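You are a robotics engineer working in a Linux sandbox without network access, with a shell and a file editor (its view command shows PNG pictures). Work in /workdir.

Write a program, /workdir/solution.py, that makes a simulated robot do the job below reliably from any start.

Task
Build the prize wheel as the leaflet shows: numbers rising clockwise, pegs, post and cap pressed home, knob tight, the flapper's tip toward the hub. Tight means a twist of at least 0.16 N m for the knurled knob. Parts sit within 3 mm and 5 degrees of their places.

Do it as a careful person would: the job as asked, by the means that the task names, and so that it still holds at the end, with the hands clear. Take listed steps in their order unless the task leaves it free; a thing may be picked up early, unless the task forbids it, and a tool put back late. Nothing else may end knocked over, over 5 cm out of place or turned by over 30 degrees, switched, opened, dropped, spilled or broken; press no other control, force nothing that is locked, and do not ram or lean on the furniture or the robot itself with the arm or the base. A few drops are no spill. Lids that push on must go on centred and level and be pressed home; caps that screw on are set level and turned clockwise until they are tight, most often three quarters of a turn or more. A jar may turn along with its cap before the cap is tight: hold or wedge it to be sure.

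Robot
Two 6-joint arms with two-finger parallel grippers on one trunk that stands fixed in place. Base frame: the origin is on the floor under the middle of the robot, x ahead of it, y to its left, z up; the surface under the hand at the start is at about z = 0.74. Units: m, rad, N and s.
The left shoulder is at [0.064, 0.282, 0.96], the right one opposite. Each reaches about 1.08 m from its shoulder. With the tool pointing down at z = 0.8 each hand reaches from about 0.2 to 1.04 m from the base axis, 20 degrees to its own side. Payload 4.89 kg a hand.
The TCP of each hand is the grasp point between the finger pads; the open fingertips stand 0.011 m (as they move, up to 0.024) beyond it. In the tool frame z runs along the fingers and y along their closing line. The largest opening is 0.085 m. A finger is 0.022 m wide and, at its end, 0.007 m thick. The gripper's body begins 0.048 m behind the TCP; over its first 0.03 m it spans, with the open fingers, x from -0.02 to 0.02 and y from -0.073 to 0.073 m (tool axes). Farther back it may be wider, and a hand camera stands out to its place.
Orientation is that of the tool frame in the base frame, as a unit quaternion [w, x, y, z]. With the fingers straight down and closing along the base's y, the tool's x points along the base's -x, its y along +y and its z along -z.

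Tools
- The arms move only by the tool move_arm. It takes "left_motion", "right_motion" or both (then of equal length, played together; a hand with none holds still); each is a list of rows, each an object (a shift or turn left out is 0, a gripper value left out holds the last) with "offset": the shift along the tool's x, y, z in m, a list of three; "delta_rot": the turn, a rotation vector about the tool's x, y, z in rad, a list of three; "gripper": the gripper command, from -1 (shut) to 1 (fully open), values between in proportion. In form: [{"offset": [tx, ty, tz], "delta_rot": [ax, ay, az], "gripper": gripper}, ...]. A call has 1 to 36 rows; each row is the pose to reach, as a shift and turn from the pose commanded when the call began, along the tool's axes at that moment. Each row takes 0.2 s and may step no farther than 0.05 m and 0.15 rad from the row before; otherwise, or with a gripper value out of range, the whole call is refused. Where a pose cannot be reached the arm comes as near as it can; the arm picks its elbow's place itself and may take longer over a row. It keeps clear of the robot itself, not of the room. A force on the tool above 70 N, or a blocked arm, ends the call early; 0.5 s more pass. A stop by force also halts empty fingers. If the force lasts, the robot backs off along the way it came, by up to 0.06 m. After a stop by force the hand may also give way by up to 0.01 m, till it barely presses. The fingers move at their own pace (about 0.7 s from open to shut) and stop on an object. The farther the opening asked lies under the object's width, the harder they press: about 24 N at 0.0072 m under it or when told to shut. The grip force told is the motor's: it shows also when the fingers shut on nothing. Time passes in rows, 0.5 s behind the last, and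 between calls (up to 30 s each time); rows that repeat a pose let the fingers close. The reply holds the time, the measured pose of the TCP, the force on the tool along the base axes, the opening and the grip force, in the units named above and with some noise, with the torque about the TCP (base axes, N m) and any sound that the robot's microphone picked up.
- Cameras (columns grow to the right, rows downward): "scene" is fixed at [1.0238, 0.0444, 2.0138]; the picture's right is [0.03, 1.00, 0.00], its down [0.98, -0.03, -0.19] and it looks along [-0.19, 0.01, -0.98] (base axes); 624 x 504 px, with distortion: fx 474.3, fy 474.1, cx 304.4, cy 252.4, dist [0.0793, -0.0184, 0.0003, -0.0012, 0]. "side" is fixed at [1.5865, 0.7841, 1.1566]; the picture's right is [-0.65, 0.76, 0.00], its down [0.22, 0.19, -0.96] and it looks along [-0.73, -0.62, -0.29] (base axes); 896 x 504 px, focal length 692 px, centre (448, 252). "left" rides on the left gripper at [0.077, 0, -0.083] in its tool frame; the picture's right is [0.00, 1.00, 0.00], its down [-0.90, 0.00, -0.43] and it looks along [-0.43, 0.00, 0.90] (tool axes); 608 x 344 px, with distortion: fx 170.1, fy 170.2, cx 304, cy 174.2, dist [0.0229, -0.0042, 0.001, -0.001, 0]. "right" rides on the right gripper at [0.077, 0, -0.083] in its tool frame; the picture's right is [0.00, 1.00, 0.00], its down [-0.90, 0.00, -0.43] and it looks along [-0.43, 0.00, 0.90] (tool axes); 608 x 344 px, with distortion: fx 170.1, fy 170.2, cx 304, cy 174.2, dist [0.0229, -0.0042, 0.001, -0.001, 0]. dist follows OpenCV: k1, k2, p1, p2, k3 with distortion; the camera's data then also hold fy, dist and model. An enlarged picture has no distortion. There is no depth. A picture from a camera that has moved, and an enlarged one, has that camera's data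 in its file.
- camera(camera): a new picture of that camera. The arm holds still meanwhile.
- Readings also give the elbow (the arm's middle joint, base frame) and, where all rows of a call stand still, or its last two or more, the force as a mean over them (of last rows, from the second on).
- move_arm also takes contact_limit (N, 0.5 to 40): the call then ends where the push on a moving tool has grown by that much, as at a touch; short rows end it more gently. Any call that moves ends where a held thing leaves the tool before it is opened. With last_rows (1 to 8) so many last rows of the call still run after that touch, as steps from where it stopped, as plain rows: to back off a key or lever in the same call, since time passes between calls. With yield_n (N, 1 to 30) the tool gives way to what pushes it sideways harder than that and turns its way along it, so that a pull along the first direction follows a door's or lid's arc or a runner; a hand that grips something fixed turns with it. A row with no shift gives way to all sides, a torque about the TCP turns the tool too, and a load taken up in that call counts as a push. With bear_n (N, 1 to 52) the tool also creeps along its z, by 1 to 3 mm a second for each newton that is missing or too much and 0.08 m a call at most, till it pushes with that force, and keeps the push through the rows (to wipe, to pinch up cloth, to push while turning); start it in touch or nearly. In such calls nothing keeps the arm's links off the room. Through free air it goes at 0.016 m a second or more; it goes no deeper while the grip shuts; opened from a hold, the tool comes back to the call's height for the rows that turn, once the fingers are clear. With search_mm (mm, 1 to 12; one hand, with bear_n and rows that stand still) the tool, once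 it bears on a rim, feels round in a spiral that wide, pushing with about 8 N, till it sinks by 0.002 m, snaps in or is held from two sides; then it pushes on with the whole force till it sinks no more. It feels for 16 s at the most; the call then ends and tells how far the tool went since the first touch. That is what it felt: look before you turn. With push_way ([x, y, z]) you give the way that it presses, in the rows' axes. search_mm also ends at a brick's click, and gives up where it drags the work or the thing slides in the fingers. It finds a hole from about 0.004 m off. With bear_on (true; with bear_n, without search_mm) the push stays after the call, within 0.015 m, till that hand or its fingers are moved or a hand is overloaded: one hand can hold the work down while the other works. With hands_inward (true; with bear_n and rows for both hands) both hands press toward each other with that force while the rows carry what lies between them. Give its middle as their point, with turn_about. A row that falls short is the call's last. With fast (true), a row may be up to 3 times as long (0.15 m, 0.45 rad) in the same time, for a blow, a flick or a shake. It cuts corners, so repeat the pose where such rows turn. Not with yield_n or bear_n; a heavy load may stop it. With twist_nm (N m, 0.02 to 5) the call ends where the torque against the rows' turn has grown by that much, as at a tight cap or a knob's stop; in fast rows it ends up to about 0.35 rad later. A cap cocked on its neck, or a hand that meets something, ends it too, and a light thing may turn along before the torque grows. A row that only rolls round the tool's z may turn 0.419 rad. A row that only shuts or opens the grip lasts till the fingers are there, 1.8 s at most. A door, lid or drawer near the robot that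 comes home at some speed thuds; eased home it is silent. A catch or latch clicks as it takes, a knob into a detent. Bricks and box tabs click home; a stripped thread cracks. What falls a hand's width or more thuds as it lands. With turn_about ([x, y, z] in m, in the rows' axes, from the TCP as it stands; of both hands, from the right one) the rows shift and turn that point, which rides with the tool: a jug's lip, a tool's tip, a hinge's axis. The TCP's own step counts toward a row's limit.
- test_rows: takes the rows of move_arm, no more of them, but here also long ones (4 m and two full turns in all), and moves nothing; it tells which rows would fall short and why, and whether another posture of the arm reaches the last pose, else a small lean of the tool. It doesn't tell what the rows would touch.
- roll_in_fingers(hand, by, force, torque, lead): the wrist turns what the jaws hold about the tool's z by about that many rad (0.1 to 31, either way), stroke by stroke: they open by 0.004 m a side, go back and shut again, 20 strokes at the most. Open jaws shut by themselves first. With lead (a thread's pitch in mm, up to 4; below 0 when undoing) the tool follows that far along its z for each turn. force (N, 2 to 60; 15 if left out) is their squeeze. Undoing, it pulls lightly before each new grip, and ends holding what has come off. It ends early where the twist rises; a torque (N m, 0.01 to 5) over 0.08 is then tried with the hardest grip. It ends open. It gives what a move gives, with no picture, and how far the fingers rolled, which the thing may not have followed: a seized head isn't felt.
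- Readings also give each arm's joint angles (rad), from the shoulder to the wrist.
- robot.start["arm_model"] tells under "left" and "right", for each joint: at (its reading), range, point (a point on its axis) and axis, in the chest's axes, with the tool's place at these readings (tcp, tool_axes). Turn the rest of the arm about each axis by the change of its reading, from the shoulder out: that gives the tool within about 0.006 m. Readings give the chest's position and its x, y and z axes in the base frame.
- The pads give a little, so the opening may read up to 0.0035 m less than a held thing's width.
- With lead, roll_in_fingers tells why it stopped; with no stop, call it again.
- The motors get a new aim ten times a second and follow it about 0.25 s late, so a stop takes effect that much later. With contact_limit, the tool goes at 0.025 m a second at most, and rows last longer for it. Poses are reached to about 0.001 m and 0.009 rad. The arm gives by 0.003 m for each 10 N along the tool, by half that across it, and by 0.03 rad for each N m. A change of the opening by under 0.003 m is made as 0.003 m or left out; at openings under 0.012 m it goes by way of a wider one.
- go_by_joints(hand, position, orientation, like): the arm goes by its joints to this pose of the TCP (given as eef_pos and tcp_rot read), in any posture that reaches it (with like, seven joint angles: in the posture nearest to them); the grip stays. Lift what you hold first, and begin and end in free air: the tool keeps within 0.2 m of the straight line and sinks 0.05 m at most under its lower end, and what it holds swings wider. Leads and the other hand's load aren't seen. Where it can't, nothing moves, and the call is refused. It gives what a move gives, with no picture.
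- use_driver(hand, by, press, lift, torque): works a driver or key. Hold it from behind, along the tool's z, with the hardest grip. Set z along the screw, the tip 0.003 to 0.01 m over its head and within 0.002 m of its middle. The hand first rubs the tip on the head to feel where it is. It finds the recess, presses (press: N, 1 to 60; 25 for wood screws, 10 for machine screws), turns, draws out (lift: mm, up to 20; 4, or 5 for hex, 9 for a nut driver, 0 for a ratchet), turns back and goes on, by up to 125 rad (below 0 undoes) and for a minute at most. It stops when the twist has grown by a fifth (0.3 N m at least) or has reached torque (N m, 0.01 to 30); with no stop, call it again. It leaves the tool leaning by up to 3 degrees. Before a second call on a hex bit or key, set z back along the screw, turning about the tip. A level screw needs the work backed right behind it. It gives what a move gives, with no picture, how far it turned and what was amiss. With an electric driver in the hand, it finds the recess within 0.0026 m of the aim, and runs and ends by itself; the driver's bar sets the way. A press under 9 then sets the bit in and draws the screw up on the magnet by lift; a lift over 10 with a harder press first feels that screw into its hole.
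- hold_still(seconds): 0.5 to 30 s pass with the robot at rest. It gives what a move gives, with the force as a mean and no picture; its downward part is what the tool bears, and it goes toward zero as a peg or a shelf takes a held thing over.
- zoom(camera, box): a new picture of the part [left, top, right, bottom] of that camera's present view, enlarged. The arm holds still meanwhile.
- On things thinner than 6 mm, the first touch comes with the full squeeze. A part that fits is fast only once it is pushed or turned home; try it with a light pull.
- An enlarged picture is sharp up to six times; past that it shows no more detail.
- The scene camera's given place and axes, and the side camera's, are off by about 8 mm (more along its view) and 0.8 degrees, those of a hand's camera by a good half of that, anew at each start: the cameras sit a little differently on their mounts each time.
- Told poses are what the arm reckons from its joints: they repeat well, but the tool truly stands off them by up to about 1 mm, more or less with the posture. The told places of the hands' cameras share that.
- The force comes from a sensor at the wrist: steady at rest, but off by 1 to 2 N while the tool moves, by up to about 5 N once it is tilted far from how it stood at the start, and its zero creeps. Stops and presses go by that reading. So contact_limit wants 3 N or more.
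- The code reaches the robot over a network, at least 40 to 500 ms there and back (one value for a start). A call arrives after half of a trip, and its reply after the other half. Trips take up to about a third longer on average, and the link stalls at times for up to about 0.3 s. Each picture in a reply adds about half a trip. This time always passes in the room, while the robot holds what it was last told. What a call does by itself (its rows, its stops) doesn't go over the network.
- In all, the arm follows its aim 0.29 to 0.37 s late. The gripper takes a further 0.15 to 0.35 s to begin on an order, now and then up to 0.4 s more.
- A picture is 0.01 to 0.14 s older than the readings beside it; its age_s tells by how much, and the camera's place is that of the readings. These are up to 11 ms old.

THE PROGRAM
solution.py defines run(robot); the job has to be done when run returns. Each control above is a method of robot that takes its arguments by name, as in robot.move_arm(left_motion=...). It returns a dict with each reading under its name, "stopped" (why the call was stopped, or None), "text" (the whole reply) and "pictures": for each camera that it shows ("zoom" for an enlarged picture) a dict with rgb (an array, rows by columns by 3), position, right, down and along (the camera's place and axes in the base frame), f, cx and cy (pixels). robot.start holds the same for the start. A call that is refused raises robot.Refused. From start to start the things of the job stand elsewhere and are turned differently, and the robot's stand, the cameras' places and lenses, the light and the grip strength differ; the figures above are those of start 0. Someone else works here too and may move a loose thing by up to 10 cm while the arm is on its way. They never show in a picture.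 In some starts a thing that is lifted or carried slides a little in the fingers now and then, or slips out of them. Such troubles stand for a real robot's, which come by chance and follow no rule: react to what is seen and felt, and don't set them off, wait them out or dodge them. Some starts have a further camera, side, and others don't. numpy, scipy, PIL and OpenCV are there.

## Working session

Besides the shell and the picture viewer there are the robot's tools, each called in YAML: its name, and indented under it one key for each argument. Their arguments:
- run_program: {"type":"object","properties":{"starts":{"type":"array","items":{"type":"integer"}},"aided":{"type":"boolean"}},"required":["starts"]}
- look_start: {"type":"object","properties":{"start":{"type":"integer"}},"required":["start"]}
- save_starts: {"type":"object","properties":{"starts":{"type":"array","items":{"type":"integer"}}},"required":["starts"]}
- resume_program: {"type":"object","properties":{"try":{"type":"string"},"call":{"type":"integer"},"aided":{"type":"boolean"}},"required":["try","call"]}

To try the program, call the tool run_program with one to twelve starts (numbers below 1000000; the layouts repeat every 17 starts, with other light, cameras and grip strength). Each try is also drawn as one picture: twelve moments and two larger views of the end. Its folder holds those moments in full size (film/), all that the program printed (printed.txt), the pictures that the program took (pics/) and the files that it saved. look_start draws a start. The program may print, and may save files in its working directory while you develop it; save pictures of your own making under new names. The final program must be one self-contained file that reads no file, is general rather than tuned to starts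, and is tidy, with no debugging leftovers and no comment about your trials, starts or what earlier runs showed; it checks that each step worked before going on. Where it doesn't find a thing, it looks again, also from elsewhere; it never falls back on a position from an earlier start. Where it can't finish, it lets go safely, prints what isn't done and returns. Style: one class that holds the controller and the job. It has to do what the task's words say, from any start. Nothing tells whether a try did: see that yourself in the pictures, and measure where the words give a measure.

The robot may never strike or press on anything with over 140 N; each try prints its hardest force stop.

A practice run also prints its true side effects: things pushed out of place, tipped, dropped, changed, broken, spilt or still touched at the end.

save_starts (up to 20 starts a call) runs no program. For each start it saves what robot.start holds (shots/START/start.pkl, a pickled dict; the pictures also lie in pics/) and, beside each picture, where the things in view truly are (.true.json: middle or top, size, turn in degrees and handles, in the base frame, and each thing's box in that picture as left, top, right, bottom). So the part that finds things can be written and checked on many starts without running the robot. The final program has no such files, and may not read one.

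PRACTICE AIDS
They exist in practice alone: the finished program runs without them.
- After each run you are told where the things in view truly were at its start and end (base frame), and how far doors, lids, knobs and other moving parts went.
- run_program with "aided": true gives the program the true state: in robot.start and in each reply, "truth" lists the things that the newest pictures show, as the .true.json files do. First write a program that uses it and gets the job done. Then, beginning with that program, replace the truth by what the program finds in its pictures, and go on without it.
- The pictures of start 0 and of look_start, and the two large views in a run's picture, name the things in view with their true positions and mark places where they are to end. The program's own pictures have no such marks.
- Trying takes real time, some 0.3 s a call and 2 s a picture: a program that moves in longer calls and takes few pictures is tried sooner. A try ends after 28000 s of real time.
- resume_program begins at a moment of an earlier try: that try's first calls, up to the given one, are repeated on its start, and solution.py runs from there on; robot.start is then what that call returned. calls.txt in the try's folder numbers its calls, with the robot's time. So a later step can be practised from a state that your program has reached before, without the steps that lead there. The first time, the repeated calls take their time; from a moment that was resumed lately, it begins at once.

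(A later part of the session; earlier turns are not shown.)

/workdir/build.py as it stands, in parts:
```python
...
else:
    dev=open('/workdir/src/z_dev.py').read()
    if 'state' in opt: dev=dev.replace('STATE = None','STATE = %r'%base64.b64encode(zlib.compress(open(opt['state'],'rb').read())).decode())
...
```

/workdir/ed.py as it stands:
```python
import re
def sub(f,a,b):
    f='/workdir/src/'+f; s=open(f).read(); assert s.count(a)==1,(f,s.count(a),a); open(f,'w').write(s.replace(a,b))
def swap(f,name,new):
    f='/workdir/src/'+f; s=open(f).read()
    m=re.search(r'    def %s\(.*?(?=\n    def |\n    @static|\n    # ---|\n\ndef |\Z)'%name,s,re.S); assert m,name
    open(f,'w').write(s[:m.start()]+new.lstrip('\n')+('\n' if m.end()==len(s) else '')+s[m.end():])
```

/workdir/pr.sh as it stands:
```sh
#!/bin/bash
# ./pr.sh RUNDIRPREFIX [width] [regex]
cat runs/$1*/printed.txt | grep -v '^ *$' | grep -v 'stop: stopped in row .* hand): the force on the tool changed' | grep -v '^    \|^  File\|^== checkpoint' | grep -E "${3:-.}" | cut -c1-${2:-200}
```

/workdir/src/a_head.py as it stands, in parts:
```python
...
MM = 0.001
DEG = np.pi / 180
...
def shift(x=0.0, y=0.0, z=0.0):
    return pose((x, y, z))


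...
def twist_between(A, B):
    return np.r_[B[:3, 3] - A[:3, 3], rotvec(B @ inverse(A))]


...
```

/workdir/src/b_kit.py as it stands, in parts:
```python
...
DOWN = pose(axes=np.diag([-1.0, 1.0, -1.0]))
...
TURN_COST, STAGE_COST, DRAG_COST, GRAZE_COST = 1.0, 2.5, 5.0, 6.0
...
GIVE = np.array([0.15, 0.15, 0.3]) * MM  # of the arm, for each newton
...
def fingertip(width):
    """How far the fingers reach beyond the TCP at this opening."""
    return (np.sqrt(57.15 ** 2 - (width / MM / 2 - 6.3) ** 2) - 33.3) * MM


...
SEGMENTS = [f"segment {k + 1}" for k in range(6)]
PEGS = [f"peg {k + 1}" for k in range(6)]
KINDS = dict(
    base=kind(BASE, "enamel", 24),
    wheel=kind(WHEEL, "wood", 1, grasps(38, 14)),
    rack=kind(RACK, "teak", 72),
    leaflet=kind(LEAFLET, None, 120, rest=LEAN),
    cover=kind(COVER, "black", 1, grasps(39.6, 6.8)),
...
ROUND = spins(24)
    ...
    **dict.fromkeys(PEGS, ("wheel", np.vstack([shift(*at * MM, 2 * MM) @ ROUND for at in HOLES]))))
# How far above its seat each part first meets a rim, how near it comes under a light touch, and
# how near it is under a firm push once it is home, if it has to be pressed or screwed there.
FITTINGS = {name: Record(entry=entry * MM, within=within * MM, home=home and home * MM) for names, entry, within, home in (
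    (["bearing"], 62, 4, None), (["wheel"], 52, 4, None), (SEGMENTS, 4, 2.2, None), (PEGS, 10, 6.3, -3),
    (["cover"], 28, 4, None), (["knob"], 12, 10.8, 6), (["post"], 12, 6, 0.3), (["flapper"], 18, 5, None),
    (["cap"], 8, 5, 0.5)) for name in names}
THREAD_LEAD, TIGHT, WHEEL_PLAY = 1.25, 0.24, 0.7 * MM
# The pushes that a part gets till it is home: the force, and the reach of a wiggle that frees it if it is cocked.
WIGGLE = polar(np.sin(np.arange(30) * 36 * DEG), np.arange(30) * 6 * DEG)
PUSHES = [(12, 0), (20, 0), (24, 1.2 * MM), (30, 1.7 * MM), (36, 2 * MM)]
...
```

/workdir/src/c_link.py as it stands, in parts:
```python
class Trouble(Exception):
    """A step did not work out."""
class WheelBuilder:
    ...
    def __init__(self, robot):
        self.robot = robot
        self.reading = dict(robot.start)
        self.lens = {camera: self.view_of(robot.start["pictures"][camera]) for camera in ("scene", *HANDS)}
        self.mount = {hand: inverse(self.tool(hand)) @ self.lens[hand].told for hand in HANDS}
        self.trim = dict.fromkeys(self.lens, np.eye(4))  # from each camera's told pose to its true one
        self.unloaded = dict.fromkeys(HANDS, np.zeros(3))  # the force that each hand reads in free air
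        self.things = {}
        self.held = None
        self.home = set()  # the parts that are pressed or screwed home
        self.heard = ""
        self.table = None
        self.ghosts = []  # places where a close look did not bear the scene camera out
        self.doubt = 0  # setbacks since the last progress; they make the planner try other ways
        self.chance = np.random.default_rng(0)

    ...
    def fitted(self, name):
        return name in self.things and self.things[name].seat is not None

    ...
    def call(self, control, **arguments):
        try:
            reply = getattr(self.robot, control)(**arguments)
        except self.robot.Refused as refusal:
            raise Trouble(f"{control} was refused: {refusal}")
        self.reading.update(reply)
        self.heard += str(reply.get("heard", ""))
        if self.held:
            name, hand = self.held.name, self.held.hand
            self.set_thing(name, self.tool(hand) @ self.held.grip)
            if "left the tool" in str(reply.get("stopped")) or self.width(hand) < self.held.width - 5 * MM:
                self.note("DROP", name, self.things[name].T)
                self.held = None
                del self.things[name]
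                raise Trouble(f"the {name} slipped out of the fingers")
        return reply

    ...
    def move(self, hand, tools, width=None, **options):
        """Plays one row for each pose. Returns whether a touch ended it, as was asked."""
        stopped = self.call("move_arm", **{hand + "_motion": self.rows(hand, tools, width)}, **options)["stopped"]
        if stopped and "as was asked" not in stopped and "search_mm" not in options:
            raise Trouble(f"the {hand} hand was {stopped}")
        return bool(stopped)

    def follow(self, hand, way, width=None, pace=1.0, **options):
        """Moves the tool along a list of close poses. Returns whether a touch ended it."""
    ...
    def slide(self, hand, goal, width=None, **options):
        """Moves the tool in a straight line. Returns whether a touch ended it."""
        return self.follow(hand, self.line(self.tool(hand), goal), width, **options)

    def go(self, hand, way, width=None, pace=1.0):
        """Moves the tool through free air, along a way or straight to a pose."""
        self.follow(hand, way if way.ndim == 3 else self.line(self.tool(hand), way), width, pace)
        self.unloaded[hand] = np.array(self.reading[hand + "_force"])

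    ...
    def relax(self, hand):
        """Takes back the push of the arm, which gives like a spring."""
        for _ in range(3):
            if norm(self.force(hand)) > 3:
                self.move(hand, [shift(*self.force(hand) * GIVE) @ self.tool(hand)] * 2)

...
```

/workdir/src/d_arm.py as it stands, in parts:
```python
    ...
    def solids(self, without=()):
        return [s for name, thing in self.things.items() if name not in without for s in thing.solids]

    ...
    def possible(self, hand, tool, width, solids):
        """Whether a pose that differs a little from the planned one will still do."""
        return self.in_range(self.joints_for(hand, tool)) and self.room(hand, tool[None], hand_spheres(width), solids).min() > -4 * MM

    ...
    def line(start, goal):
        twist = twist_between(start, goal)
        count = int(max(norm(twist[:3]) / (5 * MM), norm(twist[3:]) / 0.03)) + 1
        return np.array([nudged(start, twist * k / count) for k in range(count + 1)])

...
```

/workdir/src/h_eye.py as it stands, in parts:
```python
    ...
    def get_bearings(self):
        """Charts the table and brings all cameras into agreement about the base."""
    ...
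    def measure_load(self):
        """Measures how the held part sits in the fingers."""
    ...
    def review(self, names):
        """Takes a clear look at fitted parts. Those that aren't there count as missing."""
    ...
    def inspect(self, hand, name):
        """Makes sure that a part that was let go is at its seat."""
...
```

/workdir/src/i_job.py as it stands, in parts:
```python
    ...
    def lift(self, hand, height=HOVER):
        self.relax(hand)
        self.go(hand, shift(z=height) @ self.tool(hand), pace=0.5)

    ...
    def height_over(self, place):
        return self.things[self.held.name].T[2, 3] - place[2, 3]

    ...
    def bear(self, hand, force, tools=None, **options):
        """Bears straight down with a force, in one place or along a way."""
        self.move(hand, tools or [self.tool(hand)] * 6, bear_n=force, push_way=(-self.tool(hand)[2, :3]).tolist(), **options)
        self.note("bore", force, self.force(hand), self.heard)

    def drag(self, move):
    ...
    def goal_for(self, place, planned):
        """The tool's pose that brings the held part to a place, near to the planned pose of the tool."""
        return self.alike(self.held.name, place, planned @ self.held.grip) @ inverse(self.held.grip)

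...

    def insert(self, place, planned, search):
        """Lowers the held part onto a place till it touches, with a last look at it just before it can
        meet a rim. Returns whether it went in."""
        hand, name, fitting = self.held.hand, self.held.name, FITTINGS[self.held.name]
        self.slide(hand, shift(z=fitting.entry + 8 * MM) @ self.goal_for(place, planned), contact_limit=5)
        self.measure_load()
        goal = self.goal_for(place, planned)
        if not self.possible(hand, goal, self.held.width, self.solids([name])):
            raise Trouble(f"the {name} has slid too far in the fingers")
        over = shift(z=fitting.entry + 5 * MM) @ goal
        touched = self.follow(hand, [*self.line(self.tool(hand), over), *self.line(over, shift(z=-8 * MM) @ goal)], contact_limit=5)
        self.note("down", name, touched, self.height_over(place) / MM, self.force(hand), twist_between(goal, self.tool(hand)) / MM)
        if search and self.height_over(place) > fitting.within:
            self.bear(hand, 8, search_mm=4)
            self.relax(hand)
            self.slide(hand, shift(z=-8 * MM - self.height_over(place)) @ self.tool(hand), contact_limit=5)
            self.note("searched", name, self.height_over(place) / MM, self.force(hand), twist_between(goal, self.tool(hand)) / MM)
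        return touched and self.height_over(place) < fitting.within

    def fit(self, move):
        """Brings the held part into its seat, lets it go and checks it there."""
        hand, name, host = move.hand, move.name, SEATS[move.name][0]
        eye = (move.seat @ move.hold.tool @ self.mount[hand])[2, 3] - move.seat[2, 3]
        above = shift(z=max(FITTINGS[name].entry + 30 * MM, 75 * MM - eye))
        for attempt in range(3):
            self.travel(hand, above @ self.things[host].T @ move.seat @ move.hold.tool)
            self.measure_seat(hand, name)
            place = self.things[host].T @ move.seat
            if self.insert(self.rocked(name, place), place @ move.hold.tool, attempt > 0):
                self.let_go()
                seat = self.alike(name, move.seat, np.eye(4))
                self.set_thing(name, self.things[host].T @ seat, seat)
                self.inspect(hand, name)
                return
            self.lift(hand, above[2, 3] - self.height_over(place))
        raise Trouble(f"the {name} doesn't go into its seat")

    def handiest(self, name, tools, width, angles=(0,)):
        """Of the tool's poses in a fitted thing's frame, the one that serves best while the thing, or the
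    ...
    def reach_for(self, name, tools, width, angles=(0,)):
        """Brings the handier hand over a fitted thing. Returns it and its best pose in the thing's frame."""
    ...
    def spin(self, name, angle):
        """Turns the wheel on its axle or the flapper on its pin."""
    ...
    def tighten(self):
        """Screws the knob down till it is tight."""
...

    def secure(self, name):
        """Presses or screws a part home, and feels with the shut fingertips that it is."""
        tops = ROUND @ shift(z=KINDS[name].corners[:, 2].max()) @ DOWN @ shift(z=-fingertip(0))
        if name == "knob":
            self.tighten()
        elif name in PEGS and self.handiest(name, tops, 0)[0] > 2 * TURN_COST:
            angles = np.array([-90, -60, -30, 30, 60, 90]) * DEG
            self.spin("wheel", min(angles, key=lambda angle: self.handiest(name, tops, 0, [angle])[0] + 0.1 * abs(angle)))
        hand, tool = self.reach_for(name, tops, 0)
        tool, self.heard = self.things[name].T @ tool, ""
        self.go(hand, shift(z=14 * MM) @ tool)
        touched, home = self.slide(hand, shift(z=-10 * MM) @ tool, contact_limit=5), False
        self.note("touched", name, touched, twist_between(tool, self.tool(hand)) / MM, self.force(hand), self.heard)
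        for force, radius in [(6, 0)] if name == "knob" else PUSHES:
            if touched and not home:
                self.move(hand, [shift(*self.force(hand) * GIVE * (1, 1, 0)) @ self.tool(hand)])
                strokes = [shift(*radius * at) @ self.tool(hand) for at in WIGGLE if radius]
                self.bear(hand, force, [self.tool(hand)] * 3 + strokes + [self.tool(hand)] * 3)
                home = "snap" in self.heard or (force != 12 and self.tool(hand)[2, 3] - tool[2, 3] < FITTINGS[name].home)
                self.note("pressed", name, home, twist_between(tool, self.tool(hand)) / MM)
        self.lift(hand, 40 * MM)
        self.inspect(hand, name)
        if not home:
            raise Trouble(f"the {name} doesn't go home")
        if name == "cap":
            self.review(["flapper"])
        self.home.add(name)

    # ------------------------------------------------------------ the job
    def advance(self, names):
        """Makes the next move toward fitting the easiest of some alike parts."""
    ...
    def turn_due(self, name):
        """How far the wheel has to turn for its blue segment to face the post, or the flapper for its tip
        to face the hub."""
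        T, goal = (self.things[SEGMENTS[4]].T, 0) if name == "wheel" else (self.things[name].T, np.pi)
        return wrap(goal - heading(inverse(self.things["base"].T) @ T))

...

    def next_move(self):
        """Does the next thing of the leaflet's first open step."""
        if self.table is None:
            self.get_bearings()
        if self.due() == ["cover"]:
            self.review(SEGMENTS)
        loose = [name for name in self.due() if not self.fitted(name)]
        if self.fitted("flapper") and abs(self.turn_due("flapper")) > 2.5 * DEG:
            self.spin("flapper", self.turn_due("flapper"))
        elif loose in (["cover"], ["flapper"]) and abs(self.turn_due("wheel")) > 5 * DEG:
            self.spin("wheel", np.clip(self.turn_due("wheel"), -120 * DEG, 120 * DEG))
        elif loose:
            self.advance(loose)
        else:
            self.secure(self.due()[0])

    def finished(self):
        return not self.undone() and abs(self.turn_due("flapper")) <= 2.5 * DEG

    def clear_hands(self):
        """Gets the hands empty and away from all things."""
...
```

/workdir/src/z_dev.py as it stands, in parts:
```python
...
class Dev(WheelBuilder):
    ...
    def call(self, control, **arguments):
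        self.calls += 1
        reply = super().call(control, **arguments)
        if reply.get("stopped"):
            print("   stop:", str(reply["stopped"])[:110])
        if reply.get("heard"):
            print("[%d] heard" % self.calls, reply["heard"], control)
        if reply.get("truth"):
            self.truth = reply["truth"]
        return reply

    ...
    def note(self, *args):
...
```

```bash
cd /workdir; python3 - <<'E'
from ed import *
sub('c_link.py','''        self.heard = ""
''','''        self.focus = None  # the part that is being fitted or pressed
''')
sub('c_link.py','''        self.heard += str(reply.get("heard", ""))
''','''        if "snap" in str(reply.get("heard")):
            self.home.add(self.focus)
''')
sub('b_kit.py','''# How far above its seat each part first meets a rim, how near it comes under a light touch, and
# how near it is under a firm push once it is home, if it has to be pressed or screwed there.
FITTINGS = {name: Record(entry=entry * MM, within=within * MM, home=home and home * MM) for names, entry, within, home in (
    (["bearing"], 62, 4, None), (["wheel"], 52, 4, None), (SEGMENTS, 4, 2.2, None), (PEGS, 10, 6.3, -3),
    (["cover"], 28, 4, None), (["knob"], 12, 10.8, 6), (["post"], 12, 6, 0.3), (["flapper"], 18, 5, None),
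    (["cap"], 8, 5, 0.5)) for name in names}
''','''# Heights over each part's seat: where it first meets a rim, under which it has gone in, to which the hand
# lowers it at most, and under which a pushing fingertip shows it to be home, if it is pressed or screwed there.
FITTINGS = {name: Record(entry=entry * MM, within=within * MM, lowest=lowest * MM, home=home and home * MM)
            for names, entry, within, lowest, home in (
                (["bearing"], 62, 4, -8, None), (["wheel"], 52, 4, -8, None), (SEGMENTS, 4, 2.2, -8, None),
                (PEGS, 10, 6.3, -8, -2.8), (["cover"], 28, 4, -8, None), (["knob"], 12, 10.8, -8, 6),
                (["post"], 12, 6, -8, -1.5), (["flapper"], 18, 5, -8, None), (["cap"], 8, 5, 3, -1.5)) for name in names}
''')
sub('i_job.py','''        self.note("bore", force, self.force(hand), self.heard)
''','')
swap('i_job.py','insert','''
    def insert(self, place, planned, search):
        """Lowers the held part into a place, with a last look at it just before it can meet a rim.
        Returns whether it went in."""
        hand, name, fitting = self.held.hand, self.held.name, FITTINGS[self.held.name]
        self.slide(hand, shift(z=fitting.entry + 8 * MM) @ self.goal_for(place, planned), contact_limit=5)
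        self.measure_load()
        goal = self.goal_for(place, planned)
        if not self.possible(hand, goal, self.held.width, self.solids([name])):
            raise Trouble(f"the {name} has slid too far in the fingers")
        over, end = shift(z=fitting.entry + 5 * MM) @ goal, shift(z=fitting.lowest) @ goal
        self.follow(hand, [*self.line(self.tool(hand), over), *self.line(over, end)], contact_limit=5)
        self.note("down", name, self.height_over(place) / MM, self.force(hand), twist_between(goal, self.tool(hand)) / MM)
        if search and self.height_over(place) > fitting.within:
            self.bear(hand, 8, search_mm=4)
            self.relax(hand)
            self.slide(hand, shift(z=min(fitting.lowest - self.height_over(place), 0)) @ self.tool(hand), contact_limit=5)
            self.note("searched", name, self.height_over(place) / MM, self.force(hand), twist_between(goal, self.tool(hand)) / MM)
        return -6.5 * MM < self.height_over(place) < fitting.within
''')
sub('i_job.py','''        for attempt in range(3):
''','''        self.focus = name
        self.home.discard(name)
        for attempt in range(3):
''')
swap('i_job.py','secure','''
    def secure(self, name):
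        """Presses or screws a part home. It is home once it snaps or the shut fingertips find it low enough."""
        tops = ROUND @ shift(z=KINDS[name].corners[:, 2].max()) @ DOWN @ shift(z=-fingertip(0))
        if name == "knob":
            self.tighten()
        elif name in PEGS and self.handiest(name, tops, 0)[0] > 2 * TURN_COST:
            angles = np.array([-90, -60, -30, 30, 60, 90]) * DEG
            self.spin("wheel", min(angles, key=lambda angle: self.handiest(name, tops, 0, [angle])[0] + 0.1 * abs(angle)))
        hand, tool = self.reach_for(name, tops, 0)
        tool, self.focus = self.things[name].T @ tool, name
        self.go(hand, shift(z=14 * MM) @ tool)
        touched = self.slide(hand, shift(z=-10 * MM) @ tool, contact_limit=5)
        self.note("touched", name, touched, twist_between(tool, self.tool(hand)) / MM, self.force(hand))
        for force, reach in [(6, 0)] if name == "knob" else PUSHES if touched else []:
            self.move(hand, [shift(*self.force(hand) * GIVE * (1, 1, 0)) @ self.tool(hand)])
            strokes = [shift(*reach * at) @ self.tool(hand) for at in WIGGLE if reach]
            self.bear(hand, force, [self.tool(hand)] * 3 + strokes + [self.tool(hand)] * 3)
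            if touched and self.tool(hand)[2, 3] - tool[2, 3] < FITTINGS[name].home:
                self.home.add(name)
            self.note("pressed", name, force, name in self.home, twist_between(tool, self.tool(hand)) / MM, self.force(hand))
            if name in self.home:
                break
        self.lift(hand, 40 * MM)
        self.inspect(hand, name)
        if name not in self.home:
            raise Trouble(f"the {name} doesn't go home")
''')
sub('i_job.py','''        for force, reach in [(6, 0)] if name == "knob" else PUSHES if touched else []:
''','''        if not touched:
            raise Trouble(f"the fingertips missed the {name}")
        for force, reach in [(6, 0)] if name == "knob" else PUSHES:
''')
sub('i_job.py','''        touched = self.slide(hand, shift(z=-10 * MM) @ tool, contact_limit=5)
        self.note("touched", name, touched, twist_between(tool, self.tool(hand)) / MM, self.force(hand))
        if not touched:
            raise Trouble(f"the fingertips missed the {name}")
''','''        if not self.slide(hand, shift(z=-10 * MM) @ tool, contact_limit=5):
            raise Trouble(f"the fingertips missed the {name}")
        self.note("touched", name, twist_between(tool, self.tool(hand)) / MM, self.force(hand))
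''')
sub('i_job.py','if touched and self.tool(hand)[2, 3] - tool','if self.tool(hand)[2, 3] - tool')
swap('i_job.py','next_move','''
    def next_move(self):
        """Does the next thing of the leaflet's first open step."""
        if self.table is None:
            self.get_bearings()
        if self.due() == ["cover"]:
            self.review(SEGMENTS)
        due = self.due()
        loose = [name for name in due if not self.fitted(name)]
        if self.fitted("flapper") and abs(self.turn_due("flapper")) > 2.5 * DEG:
            self.spin("flapper", self.turn_due("flapper"))
        elif loose in (["cover"], ["flapper"]) and abs(self.turn_due("wheel")) > 5 * DEG:
            self.spin("wheel", np.clip(self.turn_due("wheel"), -120 * DEG, 120 * DEG))
        elif loose:
            self.advance(loose)
        else:
            self.secure(due[0])
        if due and not self.due():
            self.review(["flapper"])
''')
sub('z_dev.py','''print("[%d] heard" % self.calls, reply["heard"], control)''','''print("[%d] heard" % self.calls, reply["heard"], self.focus)''')
E
grep -n "heard" src/*.py; python3 build.py; cat src/f_find.py
```

```text
src/c_link.py:48:        if "snap" in str(reply.get("heard")):
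src/z_dev.py:20:        if reply.get("heard"):
src/z_dev.py:21:            print("[%d] heard" % self.calls, reply["heard"], self.focus)
1803 lines
    # ------------------------------------------------------------ finding things on the table

    def chart(self, views):
        """The table from above: each cell's colour against that of the bare table around it."""
        cells = np.c_[grid(*map(np.arange, CHART_SIZE)) * CELL + CHART_CORNER, np.full(np.prod(CHART_SIZE), CHART_LEVEL)]
        total = np.zeros((*CHART_SIZE, 4), np.float32)
        for view in views:
            pixels = self.project(view, cells).reshape(*CHART_SIZE, 2).astype(np.float32)
            weight = np.clip(np.minimum(pixels, view.size - 1 - pixels).min(-1), 0, 99).astype(np.float32)
            weight *= (view.f / norm(cells - view.pose[:3, 3]).reshape(CHART_SIZE) * MM) ** 4
            weight[self.shadow(view.arms, view.pose[:3, 3], 3)] = 0
            total += np.dstack([cv2.remap(view.rgb, pixels, None, cv2.INTER_LINEAR), weight > 0]) * weight[..., None]
        shown = total[..., 3] > 0
        light = np.log(np.maximum(total[..., :3], 1e-15) / np.maximum(total[..., 3:], 1e-12)) / GAMMA
        smooth = cv2.GaussianBlur(light, (0, 0), 0.8)
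        slope = np.hypot(cv2.Sobel(smooth, -1, 1, 0), cv2.Sobel(smooth, -1, 0, 1)).max(-1) / 8
        flat = cv2.morphologyEx(np.uint8(shown & (slope < 0.02)), cv2.MORPH_OPEN, np.ones((5, 5), np.uint8))
        limits = self.table if self.table is not None else self.extent(self.largest(flat))
        top = ((cells[:, :2] >= limits[0]) & (cells[:, :2] < limits[1])).all(1).reshape(CHART_SIZE)
        bare = self.largest(flat & top)
        known = np.dstack([light, np.ones(CHART_SIZE, np.float32)]) * bare[..., None] + (0, 0, 0, 1e-9)
        around = cv2.GaussianBlur(known, (0, 0), 6) + 0.02 * cv2.GaussianBlur(known, (0, 0), 20) \
            + 1e-4 * known.mean((0, 1))
        return Record(tones=(light - around[..., :3] / around[..., 3:]) @ TONE_PLANES.T, free=top & shown,
                      views=views, limits=limits)

    @staticmethod
    def extent(bare):
        """The near and far corners of the table top."""
        limits = [np.flatnonzero(count >= 0.4 * count.max())[[0, -1]] for count in
                  (np.ptp(np.where(bare, k, k[bare].mean()), axis=1 - a) * (bare.mean(1 - a) > 0.1)
                   for a, k in enumerate(np.indices(CHART_SIZE)[::-1]))]
        return np.array(limits).T * CELL + CHART_CORNER

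    @staticmethod
    def largest(mask):
        _, labels, sizes, _ = cv2.connectedComponentsWithStats(np.uint8(mask), connectivity=4)
        return labels == 1 + np.r_[sizes[1:, cv2.CC_STAT_AREA], 0].argmax()

    @staticmethod
    def shadow(solids, eye, border=0):
        """The chart's cells that the solids cover, as seen from the eye."""
        mask = np.zeros(CHART_SIZE, np.uint8)
        for s in solids:
            rays = s.corners - eye
            flat = eye[:2] + rays[:, :2] * (eye[2] - CHART_LEVEL) / np.maximum(-rays[:, 2:], 0.01)
            cells = np.int32(np.round(8 * (flat - CHART_CORNER)[:, ::-1] / CELL))
            cv2.fillConvexPoly(mask, cv2.convexHull(np.ascontiguousarray(cells)), 1, shift=3)
        return cv2.dilate(mask, np.ones((2 * border + 1,) * 2, np.uint8)) > 0

    @staticmethod
    def likeness(tones, colour):
        middle, spread = COLOURS[colour]
        return np.float32(1 / (1 + (((tones - middle) / spread) ** 2).sum(-1) ** 2))

    def spots(self, chart, sort):
        """The free places whose colours best fill the sort's outline and end there: poses and merits."""
        like = self.likeness(chart.tones, sort.colour) * chart.free
        solids = placed(sort.body.solids, sort.rest)
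        half = int(sort.radius / CELL) + 6
        patch = cv2.boxFilter(like, -1, (half, half))
        rows, columns = np.nonzero(patch >= 0.2 * patch.max())
        first = np.maximum([rows.min() - half, columns.min() - half], 0)
        like, taken = (np.float32(a[first[0]:rows.max() + half, first[1]:columns.max() + half]) for a in (like, ~chart.free))
        best, angles = np.zeros_like(like), np.zeros_like(like)
        for spin in spins(sort.turns):
            inside = np.zeros((2 * half + 1,) * 2, np.uint8)
            for s in placed(solids, spin):
                cells = np.int32(np.round(8 * (s.corners[:, 1::-1] / CELL + half)))
                cv2.fillConvexPoly(inside, cv2.convexHull(np.ascontiguousarray(cells)), 1, shift=3)
            border = cv2.dilate(inside, np.ones((7, 7), np.uint8)) - inside
            kernel = np.float32(inside / inside.sum() - 0.7 * border / border.sum())
            merit = cv2.filter2D(like, -1, kernel, borderType=cv2.BORDER_CONSTANT) \
                - cv2.filter2D(taken, -1, np.float32(0.3 * border / border.sum()))
            angles[merit > best], best = heading(spin), np.maximum(merit, best)
        found = []
        while len(found) < (8 if sort.turns == 1 else 3) and best.max() > 0.12:
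            _, merit, _, cell = cv2.minMaxLoc(best)
            place = shift(*(CHART_CORNER + (first + cell[::-1]) * CELL), TABLE)
            found.append((place @ turn(z=angles[cell[::-1]]) @ sort.rest, merit))
            cv2.circle(best, cell, half - 3, 0, -1)
        return found

    def spot_leaflet(self, chart):
        """The leaflet's foot is the straight edge that its bluish paper turns toward the base."""
        paper = np.uint8((chart.tones[..., 1:].sum(-1) < -0.06) & chart.free)
        for change, size in ((cv2.MORPH_OPEN, 2), (cv2.MORPH_CLOSE, 5)):
            paper = cv2.morphologyEx(paper, change, np.ones((size, size), np.uint8))
        outline = cv2.findContours(np.uint8(self.largest(paper)), cv2.RETR_EXTERNAL, cv2.CHAIN_APPROX_NONE)[0]
        points = np.vstack(outline or [np.zeros((1, 1, 2))])[:, 0, ::-1] * CELL + CHART_CORNER
        facing = np.arctan2(*(self.things["base"].T[:2, 3] - points.mean(0))[::-1])
        lines = []
        for angle in facing + span(40 * DEG, 0.5 * DEG):
            ahead = points @ polar(1, angle)
            lines += [(angle, points[np.abs(ahead - level) < 3 * MM]) for level in ahead.max() - np.arange(40) * CELL]
        angle, foot = max(lines, key=lambda line: len(line[1]))
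        middle = np.percentile(foot, (2, 98), axis=0).mean(0)
        return shift(*middle, TABLE) @ turn(z=angle) @ LEAN, len(foot) * CELL / 0.42

    def best_view(self, views, T, radius):
        """The most enlarged view that shows this much around T, else the one that shows the most."""
        def worth(view):
            pixel, scale = self.project(view, T[:3, 3]), view.f / norm(T[:3, 3] - view.pose[:3, 3])
            room = np.minimum(pixel, view.size - pixel).min() / scale
            return min(room, radius), round(np.log(scale), 1), room
        return max(views, key=worth)

    def find(self, chart, name, ghosts):
        """Looks for a thing in the free part of the chart, but not at the ghosts. Returns its pose, or None."""
        sort = KINDS[name]
        guesses = [self.spot_leaflet(chart)] if name == "leaflet" else self.spots(chart, sort)
        if name == "post" and "rack" in self.things:
            guesses = [(self.things["rack"].T @ shift(end * POST_IN_RACK * MM, 0, 15 * MM), 0.6) for end in (-1, 1)]
        if name in PEGS:
            guesses += [(T @ shift(z=40 * MM) @ turn(x=np.pi), merit) for T, merit in guesses]
        fits = [(1.35 + 0.35 * min(17 * MM / sort.radius, 1), None)]  # shadows pass for small things more easily
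        for T, merit in guesses:
            view = self.best_view(chart.views, T, min(sort.radius, 0.22))
            view.screens = self.solids(without=[name])
            slide = np.clip(0.15 * sort.radius, 3 * MM, 9 * MM)
            T, support = self.match(view, sort.body, T, slide, 0 if sort.turns == 1 else 2.5 / sort.turns)
            support += self.contrast(view, sort.body, T)
            self.note("find", name, merit, support, T)
            if all(norm(ghost - T[:3, 3]) > 6 * MM for ghost in ghosts):
                fits.append((support + 0.5 * merit, T))
        return max(fits, key=lambda fit: fit[0])[1]

    def chart_things(self, views, names, ghosts=()):
        """Finds the named things, the large ones first, beside all others. Returns the chart."""
        chart = self.chart(views)
        for name in names:
            self.things.pop(name, None)
        for name in [None] + [name for name in KINDS if name in names]:
            T = name and self.find(chart, name, ghosts)
            if T is not None:
                self.set_thing(name, T)
            for eye in {tuple(view.pose[:3, 3]) for view in views}:
                chart.free &= ~self.shadow(self.solids(), np.array(eye), 1)
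        return chart
```

run_program:
  starts: [25,26,27,28]

```text
start 25: the program ran to its end; ended at 1020 s after 571 calls; force stops 0; side effects: none; picture: runs/027_start25/film.png
truly, at the start (base frame, m): thrust bearing middle [0.884, 0.177, 0.745], turned -36.0 degrees; wooden wheel middle [0.81, -0.431, 0.752], turned 87.0 degrees; red segment middle [0.509, 0.217, 0.746], turned -91.0 degrees; yellow segment middle [0.621, 0.387, 0.746], turned 93.0 degrees; green segment middle [0.904, 0.285, 0.746], turned 52.0 degrees; white segment middle [0.713, 0.153, 0.746], turned -35.0 degrees; blue segment middle [0.737, 0.307, 0.746], turned 82.0 degrees; orange segment middle [0.913, -0.009, 0.746], turned 125.0 degrees; hub cover middle [0.561, -0.548, 0.748], turned -67.0 degrees; red flapper middle [0.553, 0.12, 0.745], turned -157.0 degrees; brass peg middle [0.642, -0.283, 0.745], turned 100.0 degrees; brass peg middle [0.521, -0.401, 0.745], turned -31.0 degrees; brass peg middle [0.389, -0.392, 0.745], turned 108.0 degrees; brass peg middle [0.538, 0.027, 0.745], turned -90.0 degrees; brass peg middle [0.836, 0.086, 0.745], turned -177.0 degrees; brass peg middle [0.652, 0.07, 0.745], turned 28.0 degrees
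truly, at the end (base frame, m): thrust bearing middle [0.741, -0.14, 0.767], turned -113.0 degrees; wooden wheel middle [0.74, -0.141, 0.784], turned -30.0 degrees; red segment middle [0.802, -0.177, 0.79], turned 60.0 degrees; yellow segment middle [0.74, -0.212, 0.79], turned 0.0 degrees; green segment middle [0.677, -0.176, 0.79], turned -60.0 degrees; white segment middle [0.678, -0.104, 0.79], turned -121.0 degrees; blue segment middle [0.74, -0.068, 0.79], turned 179.0 degrees; orange segment middle [0.803, -0.105, 0.79], turned 119.0 degrees; hub cover middle [0.74, -0.14, 0.804], turned -23.0 degrees; red flapper middle [0.74, -0.013, 0.801], turned 90.0 degrees; brass peg middle [0.631, -0.14, 0.792], turned 156.0 degrees; brass peg middle [0.686, -0.046, 0.792], turned 87.0 degrees; brass peg middle [0.796, -0.047, 0.792], turned 118.0 degrees; brass peg middle [0.685, -0.235, 0.792], turned -78.0 degrees; brass peg middle [0.849, -0.141, 0.792], turned -44.0 degrees; brass peg middle [0.794, -0.235, 0.792], turned -18.0 degrees
e commanded pose now li
[559] heard snap cap
[559 1004s] touched cap [-0.2  -0.19  0.37  1.95 -4.02  3.79] [0.1 0.2 0.2]
[561 1006s] pressed cap 12 True [ 0.1  -0.39  0.17  2.32 -6.83  3.79] [-2.6  2.4 11.6]
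[566 1012s] locate wheel 0.9373 (738.8 -141.5 31.5 h-60.8 t0.0) v166
[567 1012s] inspect cap 1 (740.0 1.4 66.5 h89.9 t0.2) v167 [ 0.14 -0.06  0.04  0.85 -2.53 -0.  ]
[569 1015s] locate wheel 0.8967 (739.1 -141.2 31.7 h-60.7 t0.0) v168
[570 1015s] inspect flapper 0.9756 (740.0 1.8 56.2 h-90.7 t0.0) v169 [-0.54  0.07 -0.19  0.    0.   -6.88]
The prize wheel is built.
real 1506 s, 571 calls

start 26: the program ran to its end; ended at 384 s after 243 calls; force stops 0; side effects: none; picture: runs/027_start26/film.png
truly, at the start (base frame, m): thrust bearing middle [0.991, -0.019, 0.745], turned -81.0 degrees; wooden wheel middle [0.918, -0.498, 0.752], turned -18.0 degrees; red segment middle [0.826, 0.111, 0.746], turned -89.0 degrees; yellow segment middle [0.668, 0.29, 0.746], turned -16.0 degrees; green segment middle [0.845, 0.319, 0.746], turned 87.0 degrees; white segment middle [1.039, 0.219, 0.746], turned -9.0 degrees; blue segment middle [0.964, 0.07, 0.746], turned -172.0 degrees; orange segment middle [0.933, 0.198, 0.746], turned 106.0 degrees; hub cover middle [0.666, -0.574, 0.748], turned 56.0 degrees; red flapper middle [0.72, 0.162, 0.745], turned -40.0 degrees; brass peg middle [0.738, -0.269, 0.745], turned -112.0 degrees; brass peg middle [0.654, -0.453, 0.745], turned -113.0 degrees; brass peg middle [0.667, -0.371, 0.745], turned 85.0 degrees; brass peg middle [0.593, -0.464, 0.745], turned -94.0 degrees; brass peg middle [1.02, -0.126, 0.745], turned 44.0 degrees; brass peg middle [0.645, -0.238, 0.745], turned 133.0 degrees
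truly, at the end (base frame, m): thrust bearing middle [1.046, -0.06, 0.745], turned -81.0 degrees; wooden wheel middle [0.918, -0.498, 0.752], turned -18.0 degrees; red segment middle [0.826, 0.111, 0.746], turned -89.0 degrees; yellow segment middle [0.668, 0.29, 0.746], turned -16.0 degrees; green segment middle [0.845, 0.319, 0.746], turned 87.0 degrees; white segment middle [1.039, 0.219, 0.746], turned -9.0 degrees; blue segment middle [0.964, 0.07, 0.746], turned -172.0 degrees; orange segment middle [0.933, 0.198, 0.746], turned 106.0 degrees; hub cover middle [0.666, -0.574, 0.748], turned 56.0 degrees; red flapper middle [0.72, 0.162, 0.745], turned -40.0 degrees; brass peg middle [0.738, -0.269, 0.745], turned -112.0 degrees; brass peg middle [0.654, -0.453, 0.745], turned -113.0 degrees; brass peg middle [0.667, -0.371, 0.745], turned 85.0 degrees; brass peg middle [0.593, -0.464, 0.745], turned -94.0 degrees; brass peg middle [1.02, -0.126, 0.745], turned 44.0 degrees; brass peg middle [0.645, -0.238, 0.745], turned 133.0 degrees
  0.5]
Setback: the fingers met something at the peg 1.
[225 355s] work base 0.8949 (839.6 -140.0 -0.0 h90.1 t0.0)
== checkpoint 235 real 442
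[235 355s] plan peg 1 right rough tilt 45 w10 cost 8.3 turn 0 [ 0.55 -0.62]
[238 372s] locate peg 1 0.9807 (1006.3 -137.5 4.8 h43.8 t90.0) v011
[240 375s] at grasp [ 1.25 -0.12  4.25  0.63 -9.89  0.02] [ 0.  -0.3  0.1]
Setback: the fingers met something at the peg 1.
Not done: bearing, wheel, segment 1, segment 2, segment 3, segment 4, segment 5, segment 6, peg 1, peg 2, peg 3, peg 4, peg 5, peg 6, cover, knob, post, flapper, cap.
real 456 s, 243 calls

start 27: the program ran to its end; ended at 1291 s after 851 calls; force stops 0; side effects: none; picture: runs/027_start27/film.png
truly, at the start (base frame, m): thrust bearing middle [0.742, 0.257, 0.745], turned 17.0 degrees; wooden wheel middle [0.842, -0.387, 0.752], turned 74.0 degrees; red segment middle [0.774, 0.438, 0.746], turned 179.0 degrees; yellow segment middle [0.484, 0.271, 0.746], turned -152.0 degrees; green segment middle [0.908, 0.247, 0.746], turned -9.0 degrees; white segment middle [0.611, 0.271, 0.746], turned 146.0 degrees; blue segment middle [0.581, 0.396, 0.746], turned -177.0 degrees; orange segment middle [0.911, 0.448, 0.746], turned -125.0 degrees; hub cover middle [0.591, -0.458, 0.748], turned 42.0 degrees; red flapper middle [0.628, 0.088, 0.745], turned 159.0 degrees; brass peg middle [0.636, -0.244, 0.745], turned -158.0 degrees; brass peg middle [0.866, -0.189, 0.745], turned -133.0 degrees; brass peg middle [0.597, -0.072, 0.745], turned -129.0 degrees; brass peg middle [0.61, 0.171, 0.745], turned 177.0 degrees; brass peg middle [0.945, 0.063, 0.745], turned 27.0 degrees; brass peg middle [0.898, 0.156, 0.745], turned 55.0 degrees
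truly, at the end (base frame, m): thrust bearing middle [0.79, -0.04, 0.767], turned -59.0 degrees; wooden wheel middle [0.79, -0.04, 0.784], turned -28.0 degrees; red segment middle [0.854, -0.073, 0.79], turned 62.0 degrees; yellow segment middle [0.793, -0.112, 0.79], turned 2.0 degrees; green segment middle [0.73, -0.078, 0.79], turned -59.0 degrees; white segment middle [0.728, -0.006, 0.79], turned -118.0 degrees; blue segment middle [0.788, 0.032, 0.79], turned -178.0 degrees; orange segment middle [0.851, -0.002, 0.79], turned 122.0 degrees; hub cover middle [0.79, -0.04, 0.804], turned 72.0 degrees; red flapper middle [0.79, 0.087, 0.801], turned 91.0 degrees; brass peg middle [0.899, -0.036, 0.792], turned 10.0 degrees; brass peg middle [0.739, -0.136, 0.792], turned -160.0 degrees; brass peg middle [0.733, 0.053, 0.792], turned 75.0 degrees; brass peg middle [0.842, 0.056, 0.792], turned 57.0 degrees; brass peg middle [0.848, -0.132, 0.792], turned -150.0 degrees; brass peg middle [0.682, -0.043, 0.792], turned -176.0 degrees
ose now li
[839] heard snap cap
[839 1275s] touched cap [ 0.21 -0.31  0.53 -5.61 -0.76 -4.3 ] [0.7 0.  0. ]
[841 1278s] pressed cap 12 True [ 0.61 -0.31  0.23 -5.61 -0.76 -4.3 ] [-2.4  1.6 11.4]
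[846 1283s] locate wheel 0.9348 (789.9 -40.5 31.2 h-58.1 t0.0) v177
[847 1283s] inspect cap 0.9815 (789.9 101.9 66.7 h90.4 t0.1) v178 [ 0.13 -0.14  0.15 -2.32 -1.14 -0.  ]
[849 1286s] locate wheel 0.8763 (790.2 -40.4 31.3 h-58.2 t0.0) v179
[850 1286s] inspect flapper 0.9639 (789.6 102.0 56.4 h-89.7 t0.0) v180 [ -0.2   -0.17  -0.14   0.     0.   -17.95]
The prize wheel is built.
real 1819 s, 851 calls

start 28: the program ran to its end; ended at 1621 s after 787 calls; force stops 0; side effects: none; picture: runs/027_start28/film.png
truly, at the start (base frame, m): thrust bearing middle [0.922, 0.221, 0.745], turned -43.0 degrees; wooden wheel middle [0.914, -0.446, 0.752], turned -166.0 degrees; red segment middle [0.666, 0.203, 0.746], turned -166.0 degrees; yellow segment middle [0.595, 0.301, 0.746], turned -170.0 degrees; green segment middle [1.005, 0.113, 0.746], turned -108.0 degrees; white segment middle [0.794, 0.147, 0.746], turned -154.0 degrees; blue segment middle [0.967, 0.35, 0.746], turned -69.0 degrees; orange segment middle [0.748, 0.395, 0.746], turned -170.0 degrees; hub cover middle [0.633, -0.508, 0.748], turned 173.0 degrees; red flapper middle [0.914, 0.063, 0.745], turned 70.0 degrees; brass peg middle [0.733, -0.354, 0.745], turned 141.0 degrees; brass peg middle [0.89, -0.27, 0.745], turned -90.0 degrees; brass peg middle [0.743, -0.39, 0.745], turned -118.0 degrees; brass peg middle [0.737, -0.265, 0.745], turned 140.0 degrees; brass peg middle [0.709, 0.06, 0.745], turned -21.0 degrees; brass peg middle [0.563, -0.377, 0.745], turned -166.0 degrees
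truly, at the end (base frame, m): thrust bearing middle [0.841, -0.14, 0.767], turned -108.0 degrees; wooden wheel middle [0.84, -0.14, 0.784], turned -89.0 degrees; red segment middle [0.903, -0.176, 0.79], turned 61.0 degrees; yellow segment middle [0.841, -0.213, 0.79], turned 1.0 degrees; green segment middle [0.779, -0.177, 0.79], turned -59.0 degrees; white segment middle [0.778, -0.105, 0.79], turned -119.0 degrees; blue segment middle [0.84, -0.069, 0.79], turned -180.0 degrees; orange segment middle [0.902, -0.104, 0.79], turned 120.0 degrees; hub cover middle [0.84, -0.14, 0.804], turned -157.0 degrees; red flapper middle [0.84, -0.013, 0.801], turned 91.0 degrees; brass peg middle [0.949, -0.139, 0.792], turned 5.0 degrees; brass peg middle [0.785, -0.047, 0.792], turned 73.0 degrees; brass peg middle [0.896, -0.234, 0.792], turned -26.0 degrees; brass peg middle [0.894, -0.045, 0.792], turned 60.0 degrees; brass peg middle [0.787, -0.235, 0.792], turned -75.0 degrees; brass peg middle [0.731, -0.141, 0.792], turned 160.0 degrees
ommanded pose now li
[775] heard snap cap
[775 1601s] touched cap [-0.16  0.33  0.07  0.    0.   -1.83] [-0.8 -0.1  0.4]
[777 1605s] pressed cap 12 True [ 0.24  0.43 -0.33  0.37 -2.8  -1.83] [-3.7  1.6 12.4]
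[782 1611s] locate wheel 0.9604 (838.6 -142.0 31.0 h-59.8 t0.0) v186
[783 1611s] inspect cap 0.9815 (839.4 1.0 66.7 h90.1 t0.1) v187 [-0.04 -0.01  0.23 -1.8   0.92  0.  ]
[785 1615s] locate wheel 0.9103 (838.8 -141.6 30.8 h-59.8 t0.0) v188
[786 1615s] inspect flapper 1 (839.4 1.1 56.2 h-90.5 t0.0) v189 [-0.02  0.05 -0.2   0.    0.   -7.36]
The prize wheel is built.
real 2132 s, 787 calls
```

View /workdir/runs/027_start25/film.png

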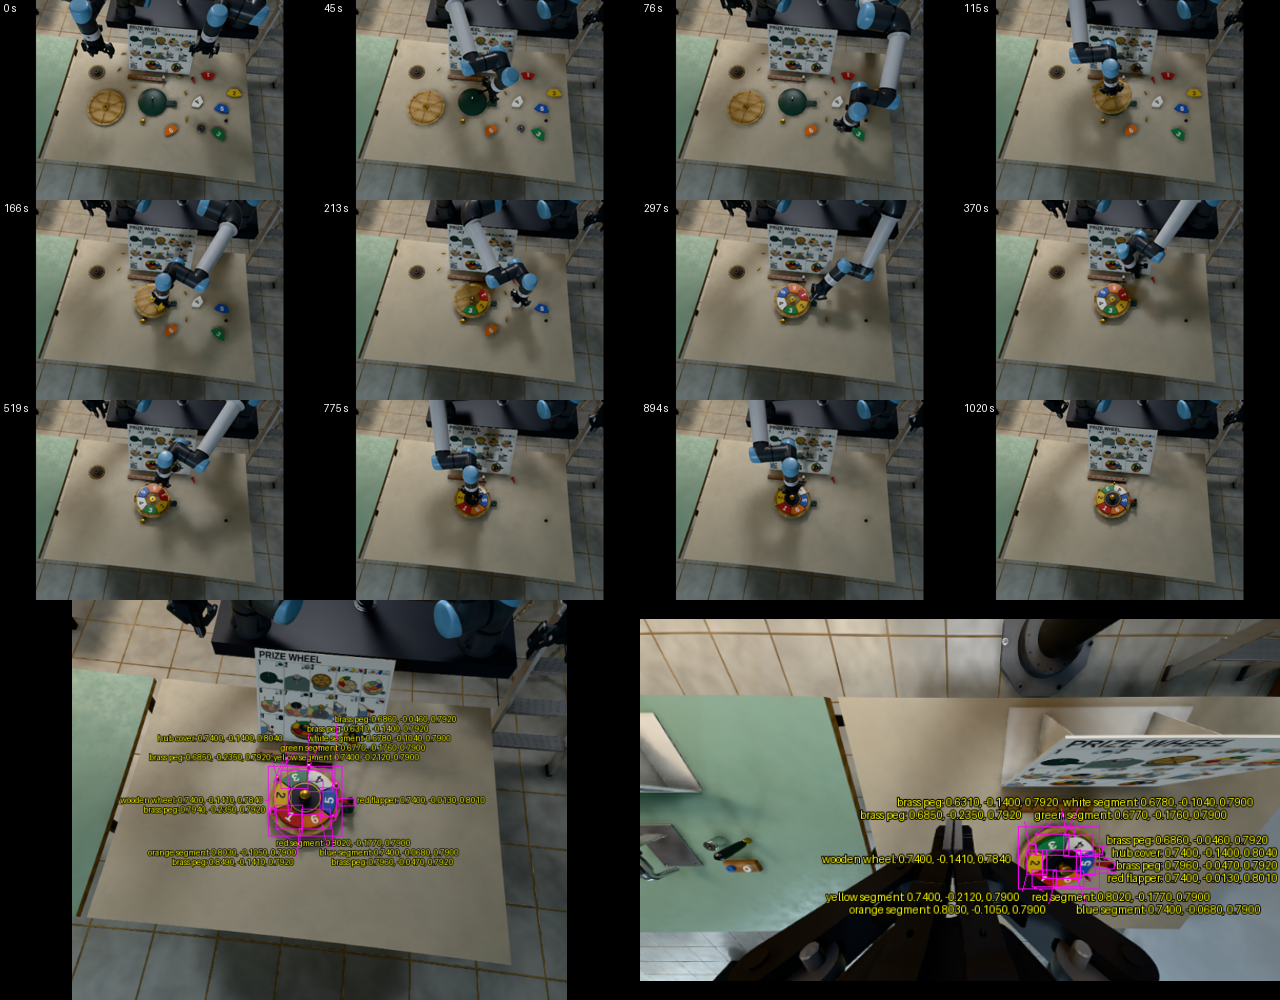

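```bash
cd /workdir; ./pr.sh 027_start26 130 | grep -v 'calibrate\|adjust\|work base' | head -50; for s in 25 27 28; do echo == $s; ./pr.sh 027_start$s 100 'Setback|DRAG|searched|seek' ; ./pr.sh 027_start$s 100 'pressed' | grep True | awk '{printf "%s%s:%s ", $4, ($4=="peg"?$5:""), ($4=="peg"?$6:$5)}'; echo; done
```

```text
[43 61s] plan bearing left  tilt -35 w48 cost 0.9 turn 0 
[45 77s] locate bearing 0.9271 (990.4 -18.5 -0.2 h0.0 t0.0) v001
[47 80s] at grasp [ 0.39  0.75  0.26  0.31 -0.66  4.34] [-0.3  0.8  0.2]
[48 82s] grip 0 0.048 [0.2 1.  1.5]
Setback: the fingers missed the bearing.
[64 93s] plan peg 1 right rough tilt 45 w10 cost 4.7 turn 0 [ 0.63 -0.36]
[67 110s] locate peg 1 0.9711 (1006.3 -137.6 4.8 h43.7 t90.0) v002
[69 113s] at grasp [ 0.29  0.09  7.65 -0.89 -3.77  1.2 ] [-0.2  0.2  0. ]
Setback: the fingers met something at the peg 1.
[83 122s] plan peg 1 right rough tilt 45 w10 cost 5.0 turn 0 [ 0.56 -0.63]
[86 138s] locate peg 1 0.9638 (1006.3 -137.7 4.8 h43.7 t90.0) v003
[88 141s] at grasp [ 0.39  0.64  6.75 -1.5  -5.82 -1.6 ] [ 0.  -0.5 -0.3]
Setback: the fingers met something at the peg 1.
[102 150s] plan peg 1 right rough tilt 45 w10 cost 5.6 turn 0 [ 0.55 -0.62]
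[105 167s] locate peg 1 0.9745 (1006.3 -137.5 4.8 h43.7 t90.0) v004
[107 170s] at grasp [ 0.41 -0.3   5.74 -4.05 -1.86  1.49] [0.1 0.3 0.2]
Setback: the fingers met something at the peg 1.
[121 179s] plan peg 1 right rough tilt 45 w10 cost 5.6 turn 0 [ 0.54 -0.66]
[124 196s] locate peg 1 0.952 (1006.6 -137.4 4.8 h43.8 t90.0) v005
[126 199s] at grasp [ 0.04 -0.19  5.35 -4.66 -3.91 -1.82] [-0.3  0.4 -0.5]
Setback: the fingers met something at the peg 1.
[140 208s] plan peg 1 right rough tilt 45 w10 cost 6.5 turn 0 [ 0.56 -0.63]
[143 225s] locate peg 1 0.9805 (1006.2 -137.5 4.8 h43.7 t90.0) v006
[145 228s] at grasp [ 0.83  0.12  5.34  1.04 -5.2  -2.47] [0.2 0.1 0.6]
Setback: the fingers met something at the peg 1.
[159 237s] plan peg 1 right rough tilt 45 w10 cost 6.5 turn 0 [ 0.56 -0.64]
[162 256s] locate peg 1 0.9667 (1006.1 -137.5 4.8 h43.7 t90.0) v007
[164 259s] at grasp [ 0.43 -0.02  4.55  3.28 -6.54 -2.83] [-0.3  0.3  0.8]
Setback: the fingers met something at the peg 1.
[178 268s] plan peg 1 right rough tilt 45 w10 cost 6.6 turn 0 [ 0.53 -0.62]
[181 285s] locate peg 1 0.9516 (1006.1 -137.7 4.8 h43.7 t90.0) v008
[183 288s] at grasp [ 0.77  0.55  4.86  1.67 -9.63  3.58] [ 0.2 -0.2  0.1]
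Setback: the fingers met something at the peg 1.
[197 297s] plan peg 1 right rough tilt 45 w10 cost 7.3 turn 0 [ 0.54 -0.62]
[200 314s] locate peg 1 0.9752 (1006.4 -137.7 4.8 h43.7 t90.0) v009
[202 317s] at grasp [ 0.    0.24  4.05  4.64 -8.91 -2.67] [0.  0.  0.1]
Setback: the fingers met something at the peg 1.
[216 326s] plan peg 1 right rough tilt 45 w10 cost 7.4 turn 0 [ 0.74 -0.39]
[219 343s] locate peg 1 0.9626 (1006.2 -137.7 4.8 h43.7 t90.0) v010
[221 346s] at grasp [  1.32   0.27   4.86  -0.86 -10.26   4.48] [-0.3 -0.3  0.5]
Setback: the fingers met something at the peg 1.
[235 355s] plan peg 1 right rough tilt 45 w10 cost 8.3 turn 0 [ 0.55 -0.62]
[238 372s] locate peg 1 0.9807 (1006.3 -137.5 4.8 h43.8 t90.0) v011
[240 375s] at grasp [ 1.25 -0.12  4.25  0.63 -9.89  0.02] [ 0.  -0.3  0.1]
Setback: the fingers met something at the peg 1.
Not done: bearing, wheel, segment 1, segment 2, segment 3, segment 4, segment 5, segment 6, peg 1, peg 2, peg 3, peg 4, peg 5, peg
real 456 s, 243 calls
== 25
[534 975s] searched flapper -0.9894 [-0.1  0.5  0.7] [-0.13  1.33 -0.98  2.23 -2.22 -0.31]
peg1:20 peg2:20 peg3:24 peg4:12 peg5:24 peg6:20 knob:6 post:20 cap:12 
== 27
Setback: the segment 5 slipped out of the fingers.
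[170 268s] seek ['post'] left
[180 268s] seek ['post'] right
[190 268s] seek ['post'] [0.79 0.16 0.74]
[201 284s] seek ['post'] [ 0.59 -0.04  0.74]
[212 289s] seek ['post'] [ 0.79 -0.24  0.74]
[223 294s] seek ['post'] [ 0.99 -0.04  0.74]
Setback: the peg 3 slipped out of the fingers.
[287 372s] seek ['post'] left
Setback: the fingers missed the peg 4.
[334 435s] seek ['post'] left
[344 435s] seek ['post'] right
[354 435s] seek ['post'] [0.79 0.16 0.74]
[365 451s] seek ['post'] [ 0.59 -0.04  0.74]
[376 456s] seek ['post'] [ 0.79 -0.24  0.74]
[387 461s] seek ['post'] [ 0.99 -0.04  0.74]
Setback: the peg 2 doesn't go home.
peg1:20 peg2:20 peg3:20 peg4:20 peg5:20 peg6:20 knob:6 post:20 cap:12 
== 28
Setback: the fingers missed the bearing.
Setback: the fingers met something at the knob.
Setback: the right hand fell short.
Setback: the fingers met something at the knob.
Setback: the right hand fell short.
Setback: the fingers met something at the knob.
Setback: the fingers met something at the knob.
Setback: the fingers met something at the knob.
Setback: the fingers met something at the knob.
[205 397s] plan flapper left DRAG [-0.03  0.03] cost 6.8
[264 515s] plan segment 3 left DRAG [-0.1  0.1] cost 5.9
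peg1:20 peg2:20 peg3:20 peg4:20 peg5:20 peg6:36 knob:6 post:20 cap:12 
```

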